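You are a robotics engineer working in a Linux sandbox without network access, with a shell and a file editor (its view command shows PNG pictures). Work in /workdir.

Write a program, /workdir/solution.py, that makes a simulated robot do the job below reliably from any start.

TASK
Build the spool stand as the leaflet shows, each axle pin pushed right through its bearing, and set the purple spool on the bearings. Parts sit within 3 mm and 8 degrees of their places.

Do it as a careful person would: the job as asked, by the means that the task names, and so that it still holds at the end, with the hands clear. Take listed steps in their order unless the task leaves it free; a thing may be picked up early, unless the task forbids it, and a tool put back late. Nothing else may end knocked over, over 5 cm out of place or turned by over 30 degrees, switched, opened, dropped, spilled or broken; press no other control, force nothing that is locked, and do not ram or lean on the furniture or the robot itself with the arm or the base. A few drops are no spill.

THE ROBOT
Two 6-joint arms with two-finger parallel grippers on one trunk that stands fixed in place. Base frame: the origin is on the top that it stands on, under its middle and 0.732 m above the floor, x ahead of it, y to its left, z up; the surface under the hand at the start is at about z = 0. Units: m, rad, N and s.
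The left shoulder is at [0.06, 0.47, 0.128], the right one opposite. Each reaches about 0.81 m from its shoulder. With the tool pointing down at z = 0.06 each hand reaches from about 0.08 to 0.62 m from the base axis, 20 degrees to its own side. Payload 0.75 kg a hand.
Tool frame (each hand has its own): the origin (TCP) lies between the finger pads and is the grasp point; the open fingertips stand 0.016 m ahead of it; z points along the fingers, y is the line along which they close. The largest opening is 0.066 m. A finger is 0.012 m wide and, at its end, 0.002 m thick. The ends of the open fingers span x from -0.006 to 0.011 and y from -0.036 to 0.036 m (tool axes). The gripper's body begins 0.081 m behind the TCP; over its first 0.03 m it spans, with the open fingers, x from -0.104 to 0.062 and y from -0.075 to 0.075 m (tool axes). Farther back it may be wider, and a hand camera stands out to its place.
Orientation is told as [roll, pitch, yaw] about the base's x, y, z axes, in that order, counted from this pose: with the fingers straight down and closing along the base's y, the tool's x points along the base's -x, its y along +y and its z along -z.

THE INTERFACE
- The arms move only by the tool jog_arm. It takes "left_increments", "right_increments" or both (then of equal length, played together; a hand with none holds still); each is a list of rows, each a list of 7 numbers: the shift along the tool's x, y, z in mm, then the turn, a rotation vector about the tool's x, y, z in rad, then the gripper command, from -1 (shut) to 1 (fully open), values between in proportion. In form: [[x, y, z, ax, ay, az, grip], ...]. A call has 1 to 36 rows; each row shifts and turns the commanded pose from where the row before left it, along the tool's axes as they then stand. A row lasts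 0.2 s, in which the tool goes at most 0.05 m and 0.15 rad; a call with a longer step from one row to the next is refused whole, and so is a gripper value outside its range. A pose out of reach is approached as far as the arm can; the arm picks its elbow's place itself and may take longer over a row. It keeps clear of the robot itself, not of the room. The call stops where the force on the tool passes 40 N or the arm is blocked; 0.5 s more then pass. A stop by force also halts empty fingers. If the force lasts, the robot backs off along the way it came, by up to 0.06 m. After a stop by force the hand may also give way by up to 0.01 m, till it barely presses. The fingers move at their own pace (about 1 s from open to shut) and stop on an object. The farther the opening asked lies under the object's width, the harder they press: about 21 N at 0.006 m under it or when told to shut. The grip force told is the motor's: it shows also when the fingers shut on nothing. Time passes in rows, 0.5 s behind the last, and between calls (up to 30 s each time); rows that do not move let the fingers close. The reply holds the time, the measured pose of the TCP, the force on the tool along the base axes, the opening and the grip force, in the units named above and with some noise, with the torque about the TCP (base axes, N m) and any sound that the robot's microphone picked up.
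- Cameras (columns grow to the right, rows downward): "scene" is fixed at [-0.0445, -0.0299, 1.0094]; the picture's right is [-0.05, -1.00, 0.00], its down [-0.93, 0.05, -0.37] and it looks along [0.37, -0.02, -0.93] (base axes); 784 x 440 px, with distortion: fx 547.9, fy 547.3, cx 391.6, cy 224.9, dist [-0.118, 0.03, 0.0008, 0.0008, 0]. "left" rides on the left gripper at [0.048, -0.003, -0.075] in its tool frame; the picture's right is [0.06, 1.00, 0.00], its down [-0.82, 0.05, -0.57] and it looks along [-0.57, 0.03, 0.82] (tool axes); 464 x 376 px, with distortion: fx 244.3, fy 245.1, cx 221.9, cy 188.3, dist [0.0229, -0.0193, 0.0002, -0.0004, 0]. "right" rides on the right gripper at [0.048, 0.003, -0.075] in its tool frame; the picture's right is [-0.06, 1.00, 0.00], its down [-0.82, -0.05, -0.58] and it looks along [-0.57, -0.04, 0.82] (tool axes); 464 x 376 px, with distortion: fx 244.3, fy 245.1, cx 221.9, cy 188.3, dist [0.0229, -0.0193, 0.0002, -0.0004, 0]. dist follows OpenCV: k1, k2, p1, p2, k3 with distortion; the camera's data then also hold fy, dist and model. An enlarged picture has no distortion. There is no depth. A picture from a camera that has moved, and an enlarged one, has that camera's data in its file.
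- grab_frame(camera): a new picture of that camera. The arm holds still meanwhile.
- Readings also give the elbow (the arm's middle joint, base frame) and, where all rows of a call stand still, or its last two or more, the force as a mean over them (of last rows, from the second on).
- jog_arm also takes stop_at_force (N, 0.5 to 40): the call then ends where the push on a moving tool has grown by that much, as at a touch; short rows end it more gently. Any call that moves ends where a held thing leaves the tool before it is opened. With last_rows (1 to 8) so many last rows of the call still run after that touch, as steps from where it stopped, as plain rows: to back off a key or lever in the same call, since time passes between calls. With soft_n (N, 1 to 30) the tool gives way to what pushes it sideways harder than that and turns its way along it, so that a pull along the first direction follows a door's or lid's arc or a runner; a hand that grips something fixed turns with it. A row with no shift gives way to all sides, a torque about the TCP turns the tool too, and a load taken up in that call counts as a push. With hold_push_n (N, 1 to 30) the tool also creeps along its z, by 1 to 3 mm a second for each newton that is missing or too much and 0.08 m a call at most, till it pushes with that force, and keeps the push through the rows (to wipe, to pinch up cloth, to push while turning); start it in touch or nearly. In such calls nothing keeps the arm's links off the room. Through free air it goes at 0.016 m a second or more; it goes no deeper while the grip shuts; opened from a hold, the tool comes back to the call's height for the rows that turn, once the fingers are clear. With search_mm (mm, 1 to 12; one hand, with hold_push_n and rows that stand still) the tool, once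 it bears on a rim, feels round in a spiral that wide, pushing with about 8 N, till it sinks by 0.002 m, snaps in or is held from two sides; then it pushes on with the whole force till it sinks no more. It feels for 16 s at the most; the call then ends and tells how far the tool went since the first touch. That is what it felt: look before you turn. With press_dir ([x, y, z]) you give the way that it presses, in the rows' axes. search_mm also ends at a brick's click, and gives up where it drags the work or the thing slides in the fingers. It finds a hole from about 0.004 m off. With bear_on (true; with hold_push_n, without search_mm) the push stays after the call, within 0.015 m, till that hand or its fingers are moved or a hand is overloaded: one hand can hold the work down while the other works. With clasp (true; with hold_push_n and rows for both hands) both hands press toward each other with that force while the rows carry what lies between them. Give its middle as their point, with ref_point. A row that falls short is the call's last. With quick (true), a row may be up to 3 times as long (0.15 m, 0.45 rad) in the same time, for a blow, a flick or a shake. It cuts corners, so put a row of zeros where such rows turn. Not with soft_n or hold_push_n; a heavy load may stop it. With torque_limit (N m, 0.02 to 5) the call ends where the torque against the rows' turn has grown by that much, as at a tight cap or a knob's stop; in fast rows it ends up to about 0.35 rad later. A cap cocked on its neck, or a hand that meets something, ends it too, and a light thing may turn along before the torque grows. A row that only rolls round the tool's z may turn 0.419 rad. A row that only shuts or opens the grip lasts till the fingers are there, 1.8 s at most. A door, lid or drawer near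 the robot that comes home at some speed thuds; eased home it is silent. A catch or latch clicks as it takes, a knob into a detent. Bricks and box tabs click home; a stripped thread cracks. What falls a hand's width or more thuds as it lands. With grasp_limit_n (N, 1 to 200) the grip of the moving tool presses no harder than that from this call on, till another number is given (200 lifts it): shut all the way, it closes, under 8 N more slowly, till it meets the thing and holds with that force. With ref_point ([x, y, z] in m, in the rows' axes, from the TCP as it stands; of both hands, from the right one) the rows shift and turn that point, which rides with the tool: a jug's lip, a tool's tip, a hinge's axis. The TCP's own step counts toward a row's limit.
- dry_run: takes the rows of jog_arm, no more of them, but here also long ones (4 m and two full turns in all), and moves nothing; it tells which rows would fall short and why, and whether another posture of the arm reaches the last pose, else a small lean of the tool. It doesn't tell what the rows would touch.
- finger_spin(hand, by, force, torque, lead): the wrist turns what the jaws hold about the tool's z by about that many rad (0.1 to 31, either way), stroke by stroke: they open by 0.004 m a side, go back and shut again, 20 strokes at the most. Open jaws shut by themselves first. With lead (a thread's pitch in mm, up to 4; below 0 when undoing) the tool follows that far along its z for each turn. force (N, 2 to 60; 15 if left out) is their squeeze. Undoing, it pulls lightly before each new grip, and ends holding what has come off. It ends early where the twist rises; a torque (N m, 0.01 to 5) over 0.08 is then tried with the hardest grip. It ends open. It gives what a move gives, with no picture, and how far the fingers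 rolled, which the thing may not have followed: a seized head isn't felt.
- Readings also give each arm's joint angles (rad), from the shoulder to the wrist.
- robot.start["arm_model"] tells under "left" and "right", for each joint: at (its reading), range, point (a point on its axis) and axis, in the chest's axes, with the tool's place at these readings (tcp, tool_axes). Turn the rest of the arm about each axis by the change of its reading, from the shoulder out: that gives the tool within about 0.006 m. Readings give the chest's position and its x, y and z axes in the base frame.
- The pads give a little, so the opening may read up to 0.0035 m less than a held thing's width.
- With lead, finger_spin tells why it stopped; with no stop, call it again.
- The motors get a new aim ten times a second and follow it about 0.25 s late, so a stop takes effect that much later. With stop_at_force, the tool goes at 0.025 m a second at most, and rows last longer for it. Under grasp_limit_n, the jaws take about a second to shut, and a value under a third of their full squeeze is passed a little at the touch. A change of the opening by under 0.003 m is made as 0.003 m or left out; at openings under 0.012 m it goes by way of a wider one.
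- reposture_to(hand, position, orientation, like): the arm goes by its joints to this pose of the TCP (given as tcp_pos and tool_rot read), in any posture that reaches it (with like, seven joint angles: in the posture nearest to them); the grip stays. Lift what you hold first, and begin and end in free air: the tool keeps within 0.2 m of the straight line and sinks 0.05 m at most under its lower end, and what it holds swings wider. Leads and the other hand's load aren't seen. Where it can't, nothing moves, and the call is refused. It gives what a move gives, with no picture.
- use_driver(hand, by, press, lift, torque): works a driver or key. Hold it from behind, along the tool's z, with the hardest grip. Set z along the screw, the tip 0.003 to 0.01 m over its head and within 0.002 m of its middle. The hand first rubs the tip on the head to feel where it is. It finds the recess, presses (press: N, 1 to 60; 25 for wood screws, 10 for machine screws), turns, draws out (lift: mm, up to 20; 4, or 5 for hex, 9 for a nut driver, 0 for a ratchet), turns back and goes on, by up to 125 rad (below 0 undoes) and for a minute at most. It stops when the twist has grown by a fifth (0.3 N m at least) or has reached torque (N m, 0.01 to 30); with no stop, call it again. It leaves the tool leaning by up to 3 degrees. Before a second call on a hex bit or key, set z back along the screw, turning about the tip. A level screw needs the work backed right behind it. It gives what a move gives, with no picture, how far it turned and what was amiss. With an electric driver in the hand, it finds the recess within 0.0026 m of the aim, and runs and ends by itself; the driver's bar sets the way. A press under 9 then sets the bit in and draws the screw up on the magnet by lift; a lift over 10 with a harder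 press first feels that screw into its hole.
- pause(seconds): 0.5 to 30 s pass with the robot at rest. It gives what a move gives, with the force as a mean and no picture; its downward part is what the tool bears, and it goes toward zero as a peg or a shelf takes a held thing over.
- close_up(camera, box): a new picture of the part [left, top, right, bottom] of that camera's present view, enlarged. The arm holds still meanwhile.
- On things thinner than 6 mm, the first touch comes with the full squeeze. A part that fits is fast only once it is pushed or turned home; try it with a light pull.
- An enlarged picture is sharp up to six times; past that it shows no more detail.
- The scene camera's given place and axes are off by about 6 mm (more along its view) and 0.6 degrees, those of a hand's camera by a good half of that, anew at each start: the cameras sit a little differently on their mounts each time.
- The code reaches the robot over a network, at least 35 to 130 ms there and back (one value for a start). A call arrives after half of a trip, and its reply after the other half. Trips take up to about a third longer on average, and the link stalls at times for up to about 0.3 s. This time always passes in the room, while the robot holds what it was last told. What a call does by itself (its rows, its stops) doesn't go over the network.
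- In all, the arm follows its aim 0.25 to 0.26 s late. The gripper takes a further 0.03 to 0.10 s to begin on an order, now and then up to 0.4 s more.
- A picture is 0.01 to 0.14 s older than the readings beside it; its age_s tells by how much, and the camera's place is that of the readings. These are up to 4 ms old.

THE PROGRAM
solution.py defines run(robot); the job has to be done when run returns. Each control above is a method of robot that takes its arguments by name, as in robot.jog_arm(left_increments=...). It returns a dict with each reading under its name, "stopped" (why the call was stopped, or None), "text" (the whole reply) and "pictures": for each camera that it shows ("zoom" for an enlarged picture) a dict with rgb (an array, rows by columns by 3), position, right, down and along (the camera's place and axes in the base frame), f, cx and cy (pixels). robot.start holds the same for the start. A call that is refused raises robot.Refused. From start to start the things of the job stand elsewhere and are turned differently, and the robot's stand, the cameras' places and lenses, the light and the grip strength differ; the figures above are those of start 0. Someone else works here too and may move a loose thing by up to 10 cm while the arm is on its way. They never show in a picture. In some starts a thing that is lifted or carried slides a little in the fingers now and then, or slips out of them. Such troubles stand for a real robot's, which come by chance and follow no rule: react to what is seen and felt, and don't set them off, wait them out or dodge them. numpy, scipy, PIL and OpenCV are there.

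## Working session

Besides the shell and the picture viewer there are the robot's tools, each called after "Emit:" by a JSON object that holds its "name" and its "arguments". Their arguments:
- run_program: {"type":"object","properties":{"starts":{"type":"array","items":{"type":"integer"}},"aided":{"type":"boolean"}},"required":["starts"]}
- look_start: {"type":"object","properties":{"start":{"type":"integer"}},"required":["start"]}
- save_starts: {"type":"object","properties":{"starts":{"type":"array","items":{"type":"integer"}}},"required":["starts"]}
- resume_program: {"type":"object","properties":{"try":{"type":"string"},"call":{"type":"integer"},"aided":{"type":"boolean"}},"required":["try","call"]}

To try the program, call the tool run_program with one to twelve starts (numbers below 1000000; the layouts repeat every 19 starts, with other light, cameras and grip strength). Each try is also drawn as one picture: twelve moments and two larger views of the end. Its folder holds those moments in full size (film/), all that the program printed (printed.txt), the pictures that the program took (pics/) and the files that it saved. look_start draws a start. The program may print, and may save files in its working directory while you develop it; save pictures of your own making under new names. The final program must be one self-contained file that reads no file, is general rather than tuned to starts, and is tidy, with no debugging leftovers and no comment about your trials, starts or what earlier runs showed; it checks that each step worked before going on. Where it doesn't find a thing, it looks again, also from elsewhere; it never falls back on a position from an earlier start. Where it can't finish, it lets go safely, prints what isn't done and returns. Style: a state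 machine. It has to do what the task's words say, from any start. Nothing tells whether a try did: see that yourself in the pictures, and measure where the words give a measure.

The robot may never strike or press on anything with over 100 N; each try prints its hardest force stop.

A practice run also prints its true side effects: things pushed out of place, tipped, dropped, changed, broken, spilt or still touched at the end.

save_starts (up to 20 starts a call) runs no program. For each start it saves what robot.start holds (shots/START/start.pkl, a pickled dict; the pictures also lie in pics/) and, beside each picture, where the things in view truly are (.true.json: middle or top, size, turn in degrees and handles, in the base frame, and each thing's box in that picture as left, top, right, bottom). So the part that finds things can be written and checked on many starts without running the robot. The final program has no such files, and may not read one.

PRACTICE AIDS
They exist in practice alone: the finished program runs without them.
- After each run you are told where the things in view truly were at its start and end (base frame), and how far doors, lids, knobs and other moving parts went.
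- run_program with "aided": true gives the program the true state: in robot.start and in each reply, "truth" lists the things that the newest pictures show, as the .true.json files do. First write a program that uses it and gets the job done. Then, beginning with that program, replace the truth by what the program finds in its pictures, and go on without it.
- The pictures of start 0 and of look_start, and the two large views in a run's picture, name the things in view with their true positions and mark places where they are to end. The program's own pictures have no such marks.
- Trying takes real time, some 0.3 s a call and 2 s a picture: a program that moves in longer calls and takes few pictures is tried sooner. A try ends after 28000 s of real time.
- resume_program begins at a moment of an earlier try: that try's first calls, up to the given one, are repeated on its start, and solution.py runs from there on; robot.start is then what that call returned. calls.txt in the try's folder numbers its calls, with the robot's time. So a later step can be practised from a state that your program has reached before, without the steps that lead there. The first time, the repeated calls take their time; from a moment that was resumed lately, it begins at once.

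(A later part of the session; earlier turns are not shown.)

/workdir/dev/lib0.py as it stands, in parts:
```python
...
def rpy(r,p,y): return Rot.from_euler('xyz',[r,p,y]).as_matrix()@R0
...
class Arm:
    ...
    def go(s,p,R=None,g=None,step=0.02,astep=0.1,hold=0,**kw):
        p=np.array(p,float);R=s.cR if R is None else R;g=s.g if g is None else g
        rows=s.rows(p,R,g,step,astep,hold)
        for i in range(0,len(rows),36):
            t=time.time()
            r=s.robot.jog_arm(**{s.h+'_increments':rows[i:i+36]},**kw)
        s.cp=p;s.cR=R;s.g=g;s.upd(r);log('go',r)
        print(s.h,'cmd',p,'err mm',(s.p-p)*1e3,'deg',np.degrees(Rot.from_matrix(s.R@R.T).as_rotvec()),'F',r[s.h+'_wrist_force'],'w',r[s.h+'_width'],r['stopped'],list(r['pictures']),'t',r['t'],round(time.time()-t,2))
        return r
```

```bash
cd /workdir; d=$(ls -d runs/* | tail -1); echo $d; cat $d/printed.txt; ls $d $d/pics
```

```text
runs/003_start0
left cmd [0.3  0.24 0.15] err mm [1.  0.8 5.3] deg [-0.2854 -0.5162  0.2279] F [0.8, 0.5, 6.3] w 0.0659 None [] t 2.4 1.63
t: 2.4
left_tcp_pos: [0.301, 0.2408, 0.1553]
left_tool_rot: [-0.005, -0.009, 0.004]
left_wrist_force: [0.8, 0.5, 6.3]
left_ft_torque: [0.14, 0.35, 0.0]
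left_width: 0.0659
left_grasp_force: 0.0
left_joint angles: [0.761, -0.063, 0.0, 1.89, -0.002, 1.304, 0.764]
left_elbow: [0.089, 0.4421, 0.431]
right_tcp_pos: [0.3962, -0.4703, 0.2047]
right_tool_rot: [0.004, 0.009, -0.005]
right_wrist_force: [-0.4, -0.3, 1.3]
right_ft_torque: [0.0, 0.19, 0.01]
right_width: 0.0659
right_grasp_force: 0.1
right_joint angles: [-0.002, -0.068, 0.0, 1.728, 0.003, 1.491, 0.002]
right_elbow: [0.099, -0.4699, 0.431]
left joints allow a turn about the tool's z of: [3.665, -2.269]
chest position: [-0.0, -0.0, 0.128]
chest axes: [[1.0, 0.0, 0.0], [0.0, 1.0, 0.0], [0.0, 0.0, 1.0]]
[{'name': 'ball bearing', 'centre': [0.384, 0.315, 0.02], 'size': [0.022, 0.022, 0.007], 'yaw': 0.0, 'tilt': 90, 'foot_top_z': [0.008, 0.032]}, {'name': 'axle pin', 'centre': [0.271, 0.315, 0.017], 'size': [0.015, 0.015, 0.031], 'yaw': -90.0, 'tilt': 90, 'foot_top_z': [0.009, 0.024]}, {'name': 'ball bearing', 'centre': [0.384, 0.267, 0.02], 'size': [0.022, 0.022, 0.007], 'yaw': 0.0, 'tilt': 90, 'foot_top_z': [0.008, 0.032]}, {'name': 'axle pin', 'centre': [0.271, 0.263, 0.017], 'size': [0.015, 0.015, 0.031], 'yaw': -90.0, 'tilt': 90, 'foot_top_z': [0.009, 0.024]}, {'name': 'ball bearing', 'centre': [0.384, 0.219, 0.02], 'size': [0.022, 0.022, 0.007], 'yaw': 0.0, 'tilt': 90, 'foot_top_z': [0.008, 0.032]}, {'name': 'axle pin', 'centre': [0.271, 0.211, 0.017], 'size': [0.015, 0.015, 0.031], 'yaw': -90.0, 'tilt': 90, 'foot_top_z': [0.009, 0.024]}, {'name': 'ball bearing', 'centre': [0.384, 0.171, 0.02], 'size': [0.022, 0.022, 0.007], 'yaw': 0.0, 'tilt': 90, 'foot_top_z': [0.008, 0.032]}, {'name': 'axle pin', 'centre': [0.271, 0.159, 0.017], 'size': [0.015, 0.015, 0.031], 'yaw': -90.0, 'tilt': 90, 'foot_top_z': [0.009, 0.024]}, {'name': 'small filament spool', 'centre': [0.372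, -0.214, 0.079], 'size': [0.05, 0.14, 0.14], 'yaw': 7.0, 'tilt': 6, 'foot_top_z': [0.002, 0.155]}, {'name': 'stand base', 'centre': [0.315, 0.025, 0.022], 'size': [0.096, 0.124, 0.026], 'yaw': -90.0, 'tilt': 0, 'foot_top_z': [0.009, 0.035]}, {'name': 'stand kit board', 'centre': [0.325, 0.025, 0.009], 'size': [0.7, 0.29, 0.017], 'yaw': -90.0, 'tilt': 0, 'foot_top_z': [0.0, 0.017]}, {'name': 'spool stand leaflet', 'centre': [0.591, -0.045, 0.133], 'size': [0.42, 0.193, 0.265], 'yaw': -90.0, 'tilt': 0, 'foot_top_z': [0.0, 0.265]}]
left cmd [0.3  0.24 0.15] err mm [0.9 0.6 4.8] deg [-0.2281 -0.5161  0.2281] F [0.3, -0.2, 6.6] w 0.0659 None [] t 3.4 0.72
left cmd [0.3  0.24 0.15] err mm [1.  0.6 4.5] deg [-0.2281 -0.5161  0.2281] F [0.6, 1.2, 5.3] w 0.0659 None [] t 4.2 0.65
left cmd [0.3  0.24 0.15] err mm [0.9 0.6 4.3] deg [-0.2281 -0.5161  0.2281] F [0.3, 0.9, 4.5] w 0.0659 None [] t 5.0 0.63
left cmd [0.301 0.24  0.15 ] err mm [-0.3  0.7  4. ] deg [-0.2287 -0.5159  0.1136] F [-0.5, 0.4, 5.5] w 0.0659 None [] t 5.8 0.62
left cmd [0.302 0.24  0.15 ] err mm [-1.2  0.5  3. ] deg [-0.1142 -0.4012  0.1142] F [-4.3, 3.4, 0.8] w 0.0659 None [] t 6.6 0.92
left cmd [0.303 0.24  0.15 ] err mm [-2.   0.5  2.3] deg [ 0.0003 -0.2865  0.1146] F [-7.9, 5.6, -0.3] w 0.0659 None [] t 7.5 0.48
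left cmd [0.304 0.24  0.15 ] err mm [-2.4  0.7  1.4] deg [ 0.1148 -0.1718  0.1148] F [-6.6, 6.0, -0.2] w 0.0659 None [] t 8.3 0.61
left cmd [0.305 0.24  0.15 ] err mm [-3.   0.9  1.3] deg [ 0.1148 -0.1718  0.1148] F [-7.1, 6.4, -0.7] w 0.0659 None [] t 9.1 0.55
left cmd [0.306 0.24  0.15 ] err mm [-2.5  0.9  1.5] deg [ 0.0003 -0.2865  0.1146] F [-9.7, 8.1, -3.7] w 0.0659 None [] t 9.9 0.67
left cmd [0.305 0.24  0.15 ] err mm [-1.4  0.9  1.6] deg [ 0.0003 -0.2865  0.1146] F [-6.0, 3.7, -0.2] w 0.0659 None [] t 10.7 0.62
left cmd [0.304 0.24  0.15 ] err mm [-0.3  0.8  1.6] deg [ 0.0004 -0.2865  0.1719] F [-3.5, 3.1, 1.3] w 0.0659 None [] t 11.5 0.64
left cmd [0.303 0.24  0.15 ] err mm [0.7 0.8 1.5] deg [ 0.0004 -0.2865  0.1719] F [1.1, 0.8, 2.8] w 0.0659 None [] t 12.3 0.93
left cmd [0.302 0.24  0.15 ] err mm [0.9 0.3 1.4] deg [ 0.0004 -0.2865  0.1719] F [2.8, -1.2, 3.8] w 0.0659 None [] t 13.2 0.53
left cmd [0.301 0.24  0.15 ] err mm [1.3 0.  1.2] deg [ 0.1148 -0.1717  0.1721] F [4.1, -2.7, 4.0] w 0.0659 None [] t 14.0 0.51
left cmd [0.3  0.24 0.15] err mm [ 1.2 -0.3  0.8] deg [ 0.1721 -0.1716  0.1721] F [5.5, -3.1, 3.1] w 0.0659 None [] t 14.8 0.65
left cmd [0.3   0.24  0.151] err mm [ 1.  -0.4 -0.3] deg [ 0.172  -0.1144  0.1148] F [2.3, -1.1, 1.0] w 0.0659 None [] t 15.6 0.64
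left cmd [0.3   0.24  0.152] err mm [ 0.9 -0.3 -1.4] deg [ 0.172  -0.1144  0.1148] F [2.9, -2.7, -0.3] w 0.0659 None [] t 16.4 0.48
left cmd [0.3   0.24  0.153] err mm [ 0.5 -0.3 -2.6] deg [0.2865 0.0003 0.1146] F [0.2, 1.9, -3.5] w 0.0659 None [] t 17.2 0.54
left cmd [0.3   0.24  0.154] err mm [ 0.1  0.  -3.5] deg [0.401  0.115  0.1142] F [-1.9, 3.8, -4.8] w 0.0659 None [] t 18.1 1.09
left cmd [0.3   0.24  0.155] err mm [-0.4  0.6 -4. ] deg [0.5154 0.2297 0.1136] F [-1.7, 1.5, -6.1] w 0.0659 None [] t 18.9 0.71
left cmd [0.3   0.24  0.156] err mm [-0.7  0.8 -4.8] deg [0.5727 0.287  0.1132] F [-0.1, 1.7, -5.9] w 0.0659 None [] t 19.7 0.63
left cmd [0.3   0.24  0.155] err mm [-0.8  0.9 -3.6] deg [0.5727 0.287  0.1132] F [0.1, 1.7, -2.8] w 0.0659 None [] t 20.5 0.55
left cmd [0.3   0.24  0.154] err mm [-0.7  0.8 -2.5] deg [0.5727 0.287  0.1132] F [-1.2, 1.6, -2.7] w 0.0659 None [] t 21.3 0.51
left cmd [0.3   0.24  0.153] err mm [-0.2  0.4 -1.5] deg [0.5155 0.1724 0.1138] F [3.4, -2.4, 2.4] w 0.0659 None [] t 22.1 0.54
left cmd [0.3   0.24  0.152] err mm [ 0.3 -0.1 -0.5] deg [0.2865 0.0003 0.1146] F [4.8, -5.8, 3.5] w 0.0659 None [] t 22.9 0.6
left cmd [0.3   0.24  0.151] err mm [ 0.2 -0.1  0.4] deg [0.2865 0.0003 0.1146] F [4.3, -3.8, 3.6] w 0.0659 None [] t 23.7 1.03
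left cmd [0.3  0.24 0.15] err mm [ 0.6 -0.4  1.2] deg [ 0.172  -0.1144  0.1148] F [3.4, -4.2, 4.6] w 0.0659 None [] t 24.6 0.56
left cmd [0.315 0.025 0.1  ] err mm [ 1.9  3.3 -0.6] deg [ 0.0579 -0.2864  0.2293] F [-9.2, 18.0, -3.3] w 0.0659 None [] t 27.6 2.04
left cmd [0.275 0.048 0.065] err mm [  2.5   2.7 -15.6] deg [1.89   0.6894 0.1032] F [9.6, -16.3, -2.6] w 0.0659 None [] t 28.9 0.84
1.79 times; it has an f, cx and cy of its own
left cmd [0.315 0.09  0.065] err mm [  0.1   1.3 -14. ] deg [1.7169 0.6925 0.3424] F [9.8, -15.9, -1.6] w 0.0659 None [] t 32.9 3.53
left cmd [0.275 0.08  0.045] err mm [ 7.   1.4 -4.4] deg [ 0.9177 -0.2834  0.3871] F [10.7, -12.8, 4.0] w 0.0659 None [] t 34.4 1.7
left cmd [0.275 0.08  0.1  ] err mm [  1.5   4.7 -17.2] deg [2.0617 0.5195 0.2268] F [0.9, 0.2, -7.9] w 0.0659 None [] t 35.8 1.09
left cmd [0.384 0.219 0.06 ] err mm [-0.4 -0.1 -9.2] deg [ 0.8058  0.9135 -0.4648] F [11.3, -8.6, -1.5] w 0.0659 None [] t 39.6 2.17
left cmd [0.265 0.211 0.05 ] err mm [ 2.3  2.  -6.8] deg [0.9162 0.5739 0.11  ] F [10.2, -10.1, -2.9] w 0.0659 None [] t 41.7 1.35
left cmd [0.265 0.211 0.1  ] err mm [ 0.1  2.6 -9.8] deg [1.2016 0.8045 0.2207] F [1.9, -1.0, -8.8] w 0.0 None [] t 44.1 1.48
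runs/003_start0:
calls.txt
film
film.png
log.pkl
pics
printed.txt
solution.py

runs/003_start0/pics:
000_left.json
000_left.png
000_right.json
000_right.png
000_scene.json
000_scene.png
002_left.json
002_left.png
035_left.json
035_left.png
038_left.json
038_left.png
039_zoom.json
039_zoom.png
041_left.json
041_left.png
042_zoom.json
042_zoom.png
045_left.json
045_left.png
046_zoom.json
046_zoom.png
050_left.json
050_left.png
051_zoom.json
051_zoom.png
053_left.json
053_left.png
054_zoom.json
054_zoom.png
056_left.json
056_left.png
057_zoom.json
057_zoom.png
```

```bash
cd /workdir; cat > dev/mont.py <<'E'
import sys,glob
from PIL import Image,ImageDraw
def mont(fs,out,cols=4,w=None):
    ims=[Image.open(f).convert('RGB') for f in fs]
    if w: ims=[im.resize((w,int(im.height*w/im.width)),Image.LANCZOS) for im in ims]
    cw=max(i.width for i in ims);ch=max(i.height for i in ims)
    W=Image.new('RGB',(cw*cols,ch*((len(ims)+cols-1)//cols)))
    for i,(im,f) in enumerate(zip(ims,fs)):
        ImageDraw.Draw(im).text((3,3),f.split('/')[-1],fill=(255,0,0))
        W.paste(im,((i%cols)*cw,(i//cols)*ch))
    W.save(out)
if __name__=='__main__':
    mont(sys.argv[4:],sys.argv[1],int(sys.argv[2]),int(sys.argv[3]) or None)
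E
d=runs/003_start0/pics; python3 dev/mont.py /tmp/a.png 4 0 $(ls $d/0*png | tail -14)
```

```text
(no output)
```

View /tmp/a.png

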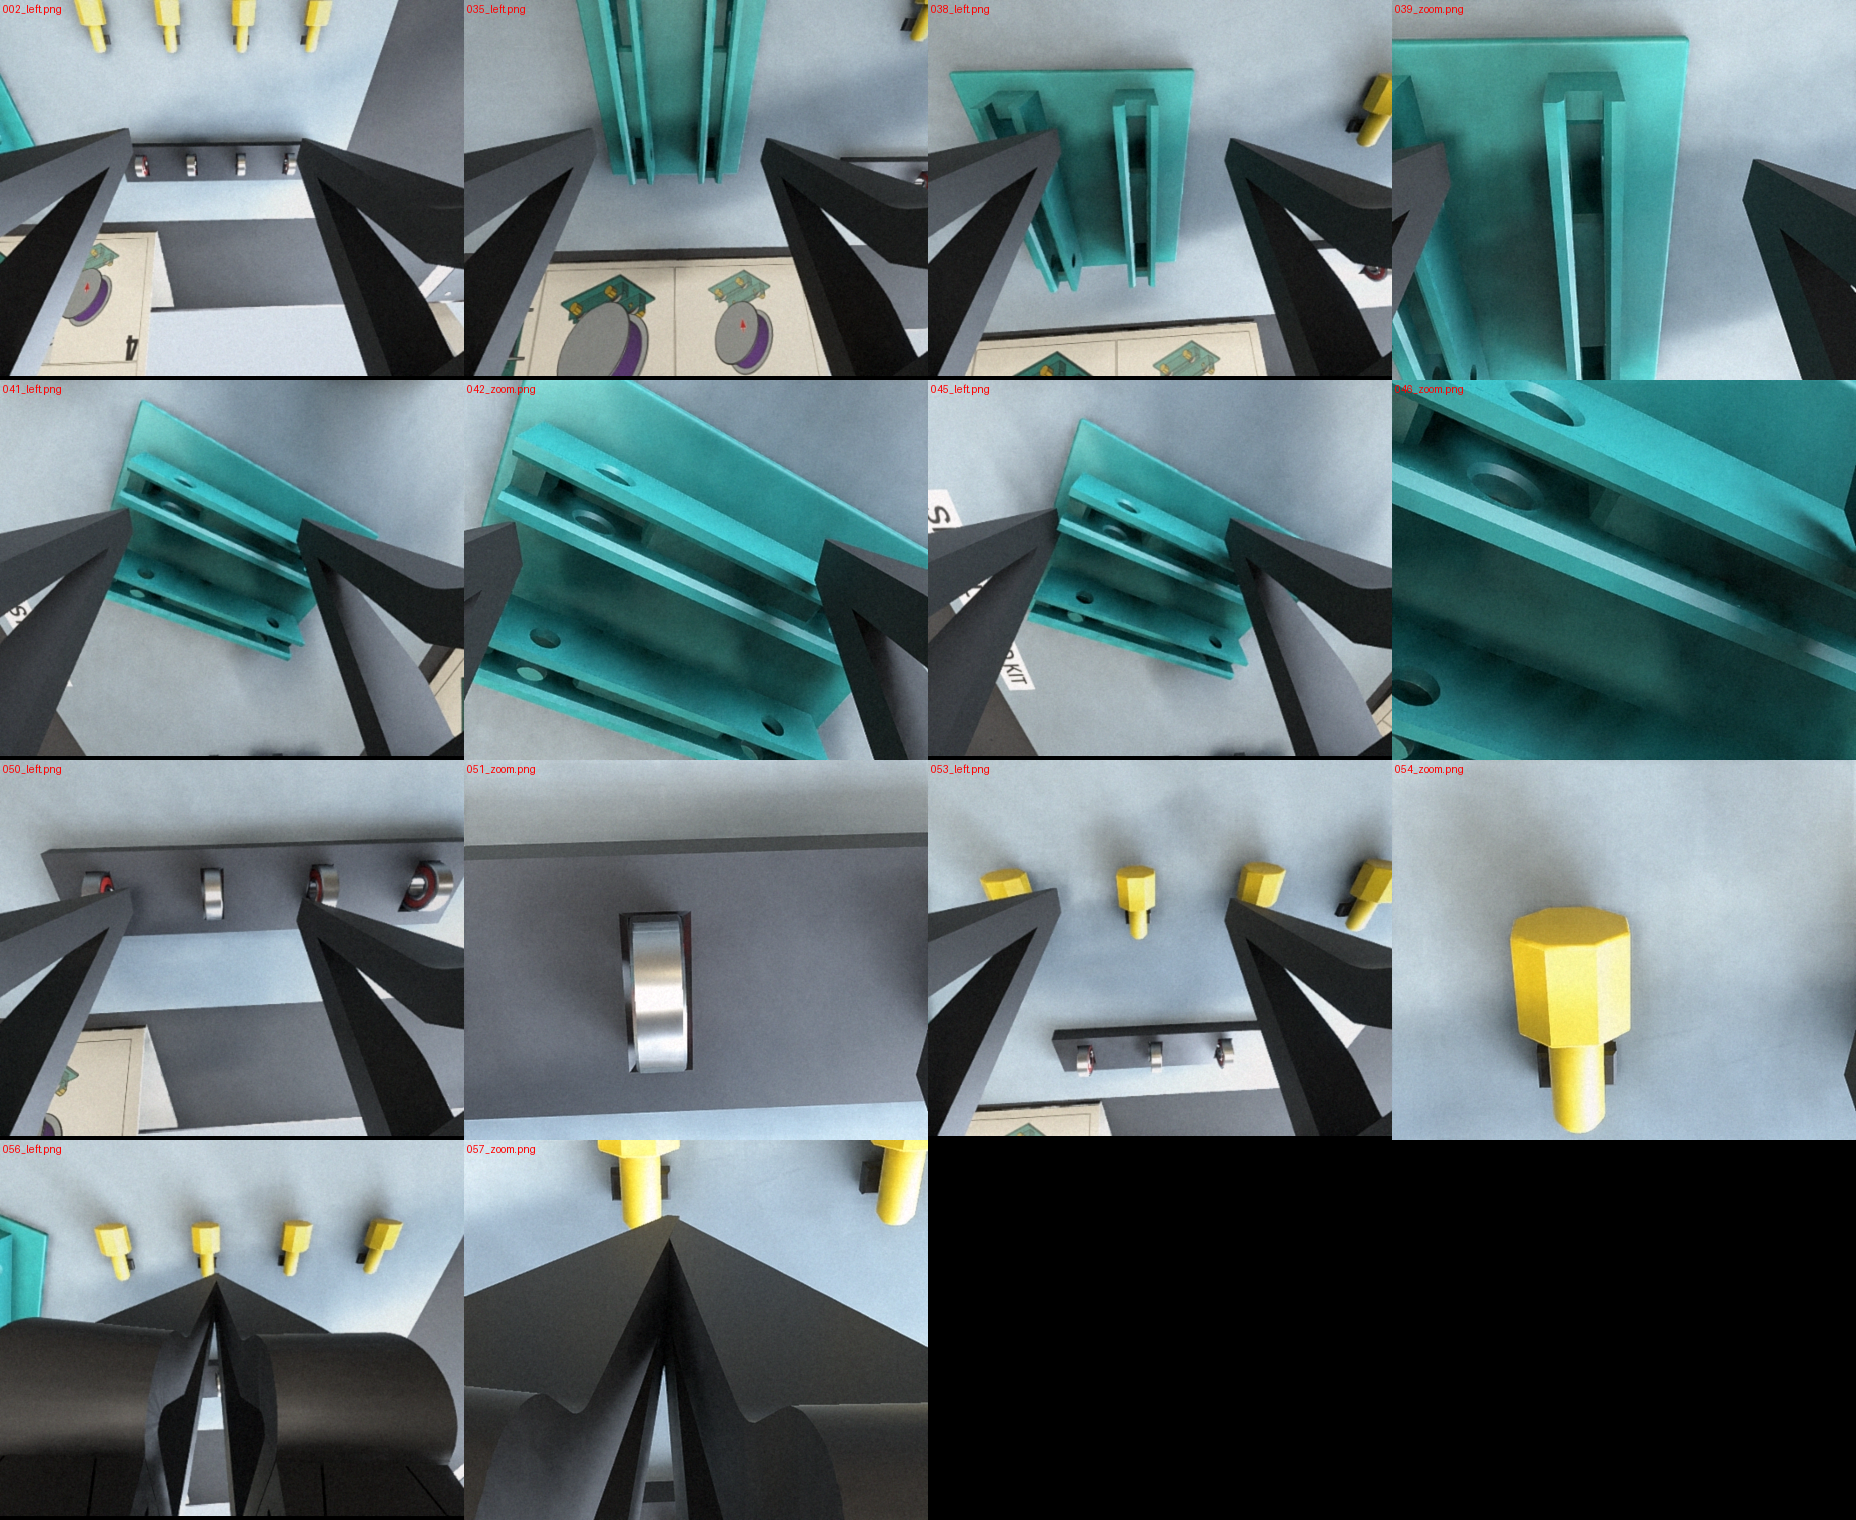

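```bash
cd /workdir; cat > dev/kin.py <<'E'
import numpy as np
from scipy.spatial.transform import Rotation as Rot
J6=[0,1,3,4,5,6]
class Kin:
    def __init__(s,start,h):
        m=start['arm_model'][h];c=np.array(start['chest position'])
        s.q0=np.array(m['at'])[J6];s.pt=np.array(m['point'])[J6]+c;s.ax=np.array(m['axis'])[J6]
        s.ax/=np.linalg.norm(s.ax,axis=1)[:,None]
        s.p0=np.array(m['tcp'])+c;s.R0=Rot.from_matrix(np.array(m['tool_axes']).T).as_matrix()
        s.rng=np.array(m['range'])[J6]
    def fk(s,q):
        R=np.eye(3);t=np.zeros(3);A=[];P=[]
        for i in range(6):
            A.append(R@s.ax[i]);P.append(R@s.pt[i]+t)
            Ri=Rot.from_rotvec(s.ax[i]*(q[i]-s.q0[i])).as_matrix()
            t=t+R@(s.pt[i]-Ri@s.pt[i]);R=R@Ri
        p=R@s.p0+t;A=np.array(A);P=np.array(P)
        return p,R@s.R0,np.vstack([np.cross(A,p-P).T,A.T]),P
    def ik(s,p,R,q):
        q=np.array(q,float)
        for _ in range(40):
            p1,R1,J,_=s.fk(q)
            e=np.r_[p-p1,Rot.from_matrix(R@R1.T).as_rotvec()]
            if np.abs(e).max()<1e-6:break
            d=np.linalg.solve(J.T@J+1e-6*np.eye(6),J.T@e);q+=d*min(1,0.3/np.abs(d).max())
        return q,np.abs(e).max()
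E
cat > /tmp/t.py <<'E'
import sys;sys.path.insert(0,'dev')
from kin import *;from lib0 import rpy
import pickle,re
st=pickle.load(open('shots/0/start.pkl','rb'));K=Kin(st,'left')
log=pickle.load(open('runs/003_start0/log.pkl','rb'))
cm=[[float(x) for x in re.search(r'cmd \[(.*?)\]',l).group(1).split()] for l in open('runs/003_start0/printed.txt') if l.startswith('left cmd')]
for i,((t,r),c) in enumerate(zip(log,cm)):
    q=np.array(r['left_joint angles'])[J6];p,R,J,P=K.fk(q)
    qm,_=K.ik(np.array(r['left_tcp_pos']),rpy(*r['left_tool_rot']),q)
    yaw=round(r['left_tool_rot'][2]/np.pi*2)*np.pi/2
    qc,_=K.ik(np.array(c),rpy(0,0,yaw),q)
    tau=J.T@np.r_[r['left_wrist_force'],r['left_ft_torque']]
    print(i,np.round(qm,4),'q-qm',np.round((q-qm)*1e3,1),'e',np.round((qc-qm)*1e3,1),'tau',np.round(tau,2))
E
python3 /tmp/t.py; cat runs/003_start0/calls.txt | head -5
```

```text
0 [ 0.7616 -0.0632  1.8907 -0.0022  1.3047  0.7654] q-qm [-0.6  0.2 -0.7  0.2 -0.7 -1.4] e [ 2.2 10.3  6.4  2.7 -6.8 -2.5] tau [-0.3  -1.74 -1.56 -0.04  0.29  0.  ]
1 [ 0.7626 -0.0621  1.8912 -0.0029  1.3038  0.7667] q-qm [ 0.4 -0.9  0.8 -0.1  0.2 -0.7] e [ 1.2  9.3  5.9  3.5 -5.9 -3.7] tau [-0.05 -1.77 -1.61  0.11  0.33  0.03]
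2 [ 0.7624 -0.0616  1.8917 -0.0029  1.3028  0.7665] q-qm [ 0.6  0.6  0.3 -0.1 -0.8 -0.5] e [ 1.4  8.8  5.4  3.5 -5.  -3.5] tau [-0.42 -1.4  -1.06 -0.16  0.45 -0.01]
3 [ 0.7626 -0.0617  1.8924 -0.0029  1.3021  0.7667] q-qm [ 0.4  0.7 -0.4 -0.1 -0.1 -0.7] e [ 1.2  8.9  4.7  3.5 -4.3 -3.7] tau [-0.34 -1.17 -0.87 -0.05  0.41  0.05]
4 [ 0.7628 -0.0621  1.894  -0.0029  1.301   0.7649] q-qm [ 0.2  1.1  0.  -0.1  1.   1.1] e [-1.1 11.6  0.5  3.5 -2.8 -4. ] tau [-0.01 -1.45 -1.03  0.12  0.52  0.03]
5 [ 0.7631 -0.0588  1.8936 -0.003   1.3009  0.7652] q-qm [-0.1 -0.2  0.4 -0.   1.1  0.8] e [-3.4 10.6 -1.8  3.5 -2.3 -6.4] tau [ 0.16 -0.29  1.4   0.2   1.2   0.01]
6 [ 0.7627 -0.056   1.8928 -0.003   1.3017  0.7648] q-qm [ 0.3 -0.   1.2  0.  -1.7  1.2] e [-5.1 10.  -3.6  3.6 -2.8 -8.1] tau [ 0.41 -0.11  2.78  0.37  1.93  0.05]
7 [ 0.7611 -0.0524  1.8918 -0.0031  1.302   0.7632] q-qm [-0.1  0.4  0.2  0.1 -2.   0.8] e [-5.5  8.8 -5.3  3.6 -2.7 -8.5] tau [0.   0.07 2.76 0.11 1.99 0.06]
8 [ 0.7598 -0.0519  1.8915 -0.0031  1.3017  0.762 ] q-qm [ 1.2 -0.1  0.5  0.1 -1.7  1. ] e [-6.3 10.5 -7.7  3.6 -2.  -9.3] tau [0.01 0.16 3.02 0.17 2.06 0.07]
9 [ 0.7567 -0.0504  1.8891 -0.003   1.2998  0.7588] q-qm [ 0.3 -0.6 -1.1  0.   0.2  0.2] e [-5.2 11.4 -8.   3.6  0.3 -8.1] tau [0.21 0.72 4.38 0.24 2.31 0.04]
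10 [ 0.7565 -0.0502  1.8886 -0.003   1.3001  0.7586] q-qm [ 0.5 -0.8 -0.6  0.  -0.1  0.4] e [-3.   8.9 -4.8  3.6 -0.5 -5.9] tau [ 0.45 -0.    2.08  0.38  1.47  0.02]
11 [ 0.7565 -0.0498  1.8881 -0.003   1.3002  0.7596] q-qm [ 0.5 -1.2 -0.1  0.  -0.2 -0.6] e [-0.9  6.1 -1.6  3.6 -0.9 -4.9] tau [ 0.02 -0.46  1.01  0.14  1.02  0.03]
12 [ 0.7565 -0.0497  1.8883 -0.003   1.2999  0.7596] q-qm [ 0.5 -1.3 -0.3  0.   0.1 -0.6] e [ 1.1  3.7  0.9  3.6 -1.  -2.8] tau [-0.45 -0.8  -0.75 -0.14  0.08  0.  ]
13 [ 0.7592 -0.0504  1.8894 -0.003   1.2994  0.7623] q-qm [-0.2  1.4 -1.4  0.   0.6  0.7] e [ 0.4  2.1  2.4  3.6 -0.9 -3.5] tau [-0.33 -1.07 -1.76 -0.18 -0.44 -0.02]
14 [ 0.7611 -0.0491  1.8887 -0.0031  1.3018  0.7643] q-qm [ 1.9  0.1  1.3  0.1 -1.8 -0.3] e [ 0.6 -1.4  5.8  3.6 -3.6 -3.4] tau [-0.25 -0.98 -2.27 -0.13 -0.72 -0.04]
15 [ 0.7645 -0.0502  1.8913 -0.0038  1.3009  0.7679] q-qm [-0.5  1.2  0.7  0.8 -0.9  0.1] e [-0.7 -2.7  5.8  4.4 -3.1 -4.9] tau [-0.56 -0.76 -2.47 -0.24 -1.08  0.04]
16 [ 0.7647 -0.0499  1.8913 -0.0031  1.3014  0.7669] q-qm [-0.7  0.9  0.7  0.1 -1.4  1.1] e [-0.9 -3.8  3.4  3.7 -0.2 -3.9] tau [-0.24 -0.43 -1.12 -0.06 -0.64 -0.02]
17 [ 0.7647 -0.0503  1.8921 -0.0031  1.301   0.7669] q-qm [-0.7 -0.7 -0.1  0.1 -1.   1.1] e [-0.9 -4.4  0.2  3.7  3.5 -3.9] tau [-0.01 -0.22 -1.43  0.08 -1.2  -0.01]
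18 [ 0.7656 -0.0492  1.8915 -0.0032  1.3032  0.7677] q-qm [ 0.4 -1.8  0.5  0.2  0.8  0.3] e [-1.8 -6.3 -1.8  3.7  4.6 -4.8] tau [-0.47  0.74  0.94 -0.24 -0.17 -0.03]
19 [ 0.7658 -0.0491  1.8911 -0.0032  1.3064  0.768 ] q-qm [ 0.2 -1.9  0.9  0.2  0.6  0. ] e [-2.  -7.3 -3.8  3.8  4.7 -5. ] tau [-0.48  1.12  2.12 -0.17  0.41  0.01]
20 [ 0.7656 -0.0502  1.8906 -0.0033  1.3108  0.7677] q-qm [ 0.4 -0.8 -0.6  0.3  0.2  0.3] e [-1.8 -7.  -5.8  3.8  3.7 -4.7] tau [ 0.04  1.56  1.98  0.05  0.03 -0.01]
21 [ 0.7658 -0.0506  1.8904 -0.0033  1.3128  0.7679] q-qm [ 0.2 -0.4 -0.4  0.3 -0.8  0.1] e [-2.  -7.4 -8.1  3.8  5.  -4.9] tau [-0.38  1.55  1.67 -0.14 -0.13  0.  ]
22 [ 0.7657 -0.0512  1.8904 -0.0033  1.3134  0.7679] q-qm [ 0.3  0.2 -0.4  0.3  0.6  0.1] e [-2.  -6.  -5.6  3.8  1.  -4.9] tau [-0.43  1.04  1.25 -0.2   0.35 -0.  ]
23 [ 0.7658 -0.0508  1.8897 -0.0033  1.3138  0.7679] q-qm [ 0.2 -0.2  0.3  0.3  0.2  0.1] e [-2.  -5.5 -2.4  3.8 -2.7 -4.9] tau [-0.09  0.98  1.45 -0.01  0.52 -0.02]
24 [ 0.766  -0.0502  1.8889 -0.004   1.3118  0.7683] q-qm [ 0.  -0.8 -0.9  1.  -0.8 -0.3] e [-2.2 -5.3  0.9  4.5 -4.  -5.4] tau [-0.24 -0.27 -1.41 -0.04 -0.39  0.03]
25 [ 0.7655 -0.0511  1.8899 -0.0032  1.3068  0.7677] q-qm [0.5 0.1 0.1 0.2 0.2 0.3] e [-1.8 -3.5  2.3  3.7 -2.3 -4.7] tau [ 0.29 -0.57 -2.68  0.08 -1.08 -0.  ]
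26 [ 0.7658 -0.0512  1.8904 -0.0032  1.3064  0.7679] q-qm [ 0.2  0.2 -0.4  0.2 -0.4  0.1] e [-2.  -2.5  4.3  3.7 -5.2 -4.9] tau [-0.04 -0.72 -2.3  -0.16 -0.8  -0.04]
27 [ 0.7655 -0.0512  1.8911 -0.0031  1.3029  0.7677] q-qm [ 0.5  0.2 -1.1  0.1  1.1  0.3] e [-1.7 -1.6  6.   3.7 -5.  -4.7] tau [ 0.2  -1.   -2.42  0.03 -0.66  0.03]
28 [ 1.0456  0.5808  1.1474 -0.0042  1.4121  1.0496] q-qm [-0.6  0.2 -0.4  1.2  1.9 -0.6] e [  4.5   8.5 -16.8   4.9   9.9  -0.2] tau [-0.51  1.89  5.59 -0.18  3.66 -0.05]
29 [ 1.0939  0.5181  1.4287 -0.004   1.23    1.0964] q-qm [ 0.1 -0.1 -0.7 -1.   0.   1.6] e [  5.4 -37.7   7.9   4.7  -5.1   2. ] tau [-0.45  0.08 -4.81 -0.13 -3.46 -0.04]
30 [ 0.9807  0.4642  1.5144 -0.0075  1.1952 -0.5819] q-qm [ 0.3 -0.2  0.6  0.5  0.8 -3.1] e [ -1.1 -34.8   6.8   7.   -3.7  -9.7] tau [ 0.38 -0.31 -5.12  0.04 -3.34 -0.04]
31 [ 1.0571  0.4391  1.5945 -0.0139  1.1202 -0.5015] q-qm [ 0.9 -1.1  0.5 -0.1 -1.2  0.5] e [  9.8 -19.9  16.7  13.5  -8.4  -2.9] tau [-1.36 -2.95 -6.27 -0.61 -3.    0.04]
32 [ 1.063   0.3816  1.5357 -0.0103  1.2608 -0.5012] q-qm [ 2.   0.4  0.3  0.3 -0.8  0.2] e [  3.8 -30.7 -12.7  10.    7.5  -3.4] tau [-0.39  3.14  1.75 -0.27 -0.45  0.01]
33 [ 0.6603  0.3188  1.7518 -0.0011  1.0929  0.6521] q-qm [-0.3 -0.8  0.2  1.1  0.1 -1.1] e [ -1.5 -25.7   5.1   1.6  -0.6   5.9] tau [-0.01 -0.08 -4.09 -0.11 -2.44 -0.05]
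34 [ 0.893   0.1086  2.0929 -0.002   0.9593  0.8954] q-qm [-1.  -0.6  0.1 -0.   0.7 -0.4] e [  7.9 -23.9   4.5   2.7   0.6   4.4] tau [-0.53  0.12 -4.31 -0.2  -2.49  0.01]
35 [ 0.897   0.0228  2.0212 -0.0016  1.1232  0.9009] q-qm [-0.   0.2 -0.2 -0.4 -1.2  0.1] e [  3.9 -23.9  -7.1   2.3   5.9  -1. ] tau [-0.27  2.43  1.25 -0.09 -0.83 -0.01]
1 2.4 s jog_arm
2 2.5 s grab_frame
3 3.4 s jog_arm
4 4.2 s jog_arm
5 5.0 s jog_arm
```

```bash
cd /workdir; sed -i "s/s.cp=p;s.cR=R;s.g=g;s.upd(r);log('go',r)/s.cp=p;s.cR=R;s.g=g;s.upd(r);log(('go',s.h,p,R),r)/" dev/lib0.py; cat dev/lib0.py - > solution.py <<'E'
def run(robot):
    L=Arm(robot,'left')
    print(robot.dry_run(left_increments=[[-500,-500,200,0,0,0,1]]))
    print(robot.dry_run(left_increments=[[0,0,20,0,0,0,1]]))
    A=np.array([0.30,0.24,0.15])
    for far in ([0.30,0.24,0.25],[0.30,0.24,0.10],[0.2,0.3,0.15],[0.3,0.1,0.15],[0.315,0.025,0.12],[0.30,0.24,0.25],[0.30,0.24,0.10],[0.2,0.3,0.15],[0.3,0.1,0.15]):
        L.go(A,rpy(0,0,0)); L.go(L.cp,hold=8)
        L.go(far); L.go(L.cp,hold=8)
    L.go([0.27,0.06,0.12],rpy(0,0,0))
    def shots(boxes=()):
        robot.grab_frame(camera='left')
        for b in boxes: robot.close_up(camera='left',box=b)
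    B=[[116,0,348,188]]
    L.go([0.25,0.025,0.10],rpy(0,0,0));shots(B)
    L.go([0.33,0.025,0.10],rpy(0,0.4,0));shots(B)
    L.go([0.315,0.025,0.11],rpy(0,0,-np.pi/2))
    L.go([0.315,0.0,0.09],rpy(0,0,-np.pi/2));shots(B)
    L.go([0.315,0.04,0.09],rpy(0,-0.4,-np.pi/2));shots(B)
    L.go([0.28,0.04,0.085],rpy(0,-0.4,-np.pi/2));shots([[160,40,280,140]])
    L.go([0.28,0.06,0.11],rpy(0,0,0))
    L.go([0.28,0.06,0.11],rpy(0,0,np.pi/2));shots(B)
    L.go([0.28,0.07,0.085],rpy(0,0.45,np.pi/2));shots(B)
    L.go([0.28,0.085,0.06],rpy(0,0.45,np.pi/2),g=-0.5,hold=4);shots(B)
    L.go([0.28,0.085,0.15],rpy(0,0.45,np.pi/2))
    robot.grab_frame(camera='scene')
    robot.close_up(camera='scene',box=[150,100,400,300])
E
```

```text
(no output)
```

Emit:
{"name": "run_program", "arguments": {"starts": [0]}}

```text
start 0: the program ran to its end; ended at 103 s after 68 calls; force stops 0; side effects: none; picture: runs/004_start0/film.png
truly, at the start (base frame, m): ball bearing middle [0.384, 0.315, 0.02], turned 0.0 degrees; axle pin middle [0.271, 0.315, 0.017], turned -90.0 degrees; ball bearing middle [0.384, 0.267, 0.02], turned 0.0 degrees; axle pin middle [0.271, 0.263, 0.017], turned -90.0 degrees; ball bearing middle [0.384, 0.219, 0.02], turned 0.0 degrees; axle pin middle [0.271, 0.211, 0.017], turned -90.0 degrees; ball bearing middle [0.384, 0.171, 0.02], turned 0.0 degrees; axle pin middle [0.271, 0.159, 0.017], turned -90.0 degrees; small filament spool middle [0.372, -0.214, 0.079], turned 7.0 degrees; stand base middle [0.315, 0.025, 0.022], turned -90.0 degrees; stand kit board middle [0.325, 0.025, 0.009], turned -90.0 degrees
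truly, at the end (base frame, m): axle pin middle [0.271, 0.315, 0.017], turned -90.0 degrees; axle pin middle [0.271, 0.263, 0.017], turned -90.0 degrees; axle pin middle [0.271, 0.211, 0.017], turned -90.0 degrees; axle pin middle [0.271, 0.159, 0.017], turned -90.0 degrees; small filament spool middle [0.372, -0.214, 0.079], turned 7.0 degrees; stand base middle [0.315, 0.025, 0.022], turned -90.0 degrees; stand kit board middle [0.325, 0.025, 0.009], turned -90.0 degrees; spool stand leaflet middle [0.591, -0.045, 0.133], turned -90.0 degrees
659 None [] t 61.1 0.81
left cmd [0.3  0.24 0.15] err mm [ 0.   0.8 -8.2] deg [0.9732 0.8031 0.1078] F [1.7, -2.9, -7.7] w 0.0659 None [] t 63.5 1.22
left cmd [0.2  0.3  0.15] err mm [ 3.5 -2.6 -2.1] deg [ 0.2294 -0.1141  0.2294] F [8.9, -8.6, -0.1] w 0.0659 None [] t 65.4 1.28
left cmd [0.2  0.3  0.15] err mm [ 2.6 -2.  -2.3] deg [0.2865 0.0006 0.2292] F [8.0, -7.6, 0.4] w 0.0659 None [] t 67.8 1.16
left cmd [0.3  0.24 0.15] err mm [-3.   1.2  0.5] deg [-0.1146 -0.4011 -0.0004] F [-9.2, 7.8, -4.0] w 0.0659 None [] t 69.6 0.97
left cmd [0.3  0.24 0.15] err mm [-1.8  0.8  1. ] deg [-0.1715 -0.4012  0.114 ] F [-8.2, 6.9, -2.9] w 0.0659 None [] t 72.0 1.56
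left cmd [0.3  0.1  0.15] err mm [0.4 2.3 0.2] deg [ 0.0003 -0.2865  0.1146] F [-7.6, 12.6, -4.8] w 0.0659 None [] t 74.0 1.47
left cmd [0.3  0.1  0.15] err mm [0.5 1.4 0.7] deg [-0.1143 -0.2866  0.1143] F [-7.3, 11.9, -3.9] w 0.0659 None [] t 76.4 1.62
left cmd [0.27 0.06 0.12] err mm [0.  3.2 0.9] deg [0.5157 0.0003 0.0573] F [-6.9, 12.8, -1.4] w 0.0659 None [] t 77.6 1.27
left cmd [0.25  0.025 0.1  ] err mm [0.3 3.6 0.3] deg [ 0.6304 -0.1136  0.1725] F [-5.8, 14.8, -0.9] w 0.0659 None [] t 78.8 0.93
left cmd [0.33  0.025 0.1  ] err mm [0.5 0.4 0.4] deg [ 0.5836 -0.7437 -0.0125] F [-17.3, 20.5, -4.3] w 0.0659 None [] t 80.7 1.51
left cmd [0.315 0.025 0.11 ] err mm [  1.9   0.7 -17.8] deg [2.1169 0.6968 0.5166] F [12.7, -21.7, 0.9] w 0.0659 None [] t 84.9 2.28
left cmd [0.315 0.    0.09 ] err mm [1.  2.4 0.3] deg [ 0.1726 -0.4007  0.2169] F [-10.9, 20.7, -3.9] w 0.0659 None [] t 86.0 1.06
left cmd [0.315 0.04  0.09 ] err mm [ -0.5  -0.2 -15.1] deg [ 2.0056  0.4772 -0.2614] F [9.1, -14.0, -3.1] w 0.0659 None [] t 87.6 0.8
left cmd [0.28  0.04  0.085] err mm [  2.3   1.  -13.9] deg [ 1.7184  0.4795 -0.0908] F [9.5, -13.6, -2.4] w 0.0659 None [] t 88.8 0.59
left cmd [0.28 0.06 0.11] err mm [-0.4  1.5  0.1] deg [ 0.1125 -0.4589 -0.5152] F [-8.1, 14.4, -3.0] w 0.0659 None [] t 93.0 2.35
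left cmd [0.28 0.06 0.11] err mm [-0.1  1.  -0.1] deg [ 0.2847 -0.5166 -0.3907] F [-0.1, 0.8, 2.9] w 0.0659 None [] t 96.9 2.36
left cmd [0.28  0.07  0.085] err mm [ -0.8   0.9 -12.2] deg [ 2.0065  0.6205 -0.5057] F [9.1, -14.6, -2.6] w 0.0659 None [] t 98.7 1.12
left cmd [0.28  0.085 0.06 ] err mm [-0.9  0.6 -7.8] deg [ 1.3763  0.3585 -0.5595] F [6.3, -10.6, -1.5] w 0.0165 None [] t 100.7 1.98
left cmd [0.28  0.085 0.15 ] err mm [ -1.    1.4 -16.2] deg [ 1.7761  0.7278 -0.326 ] F [0.7, -1.4, -8.6] w 0.0165 None [] t 102.6 0.99
```

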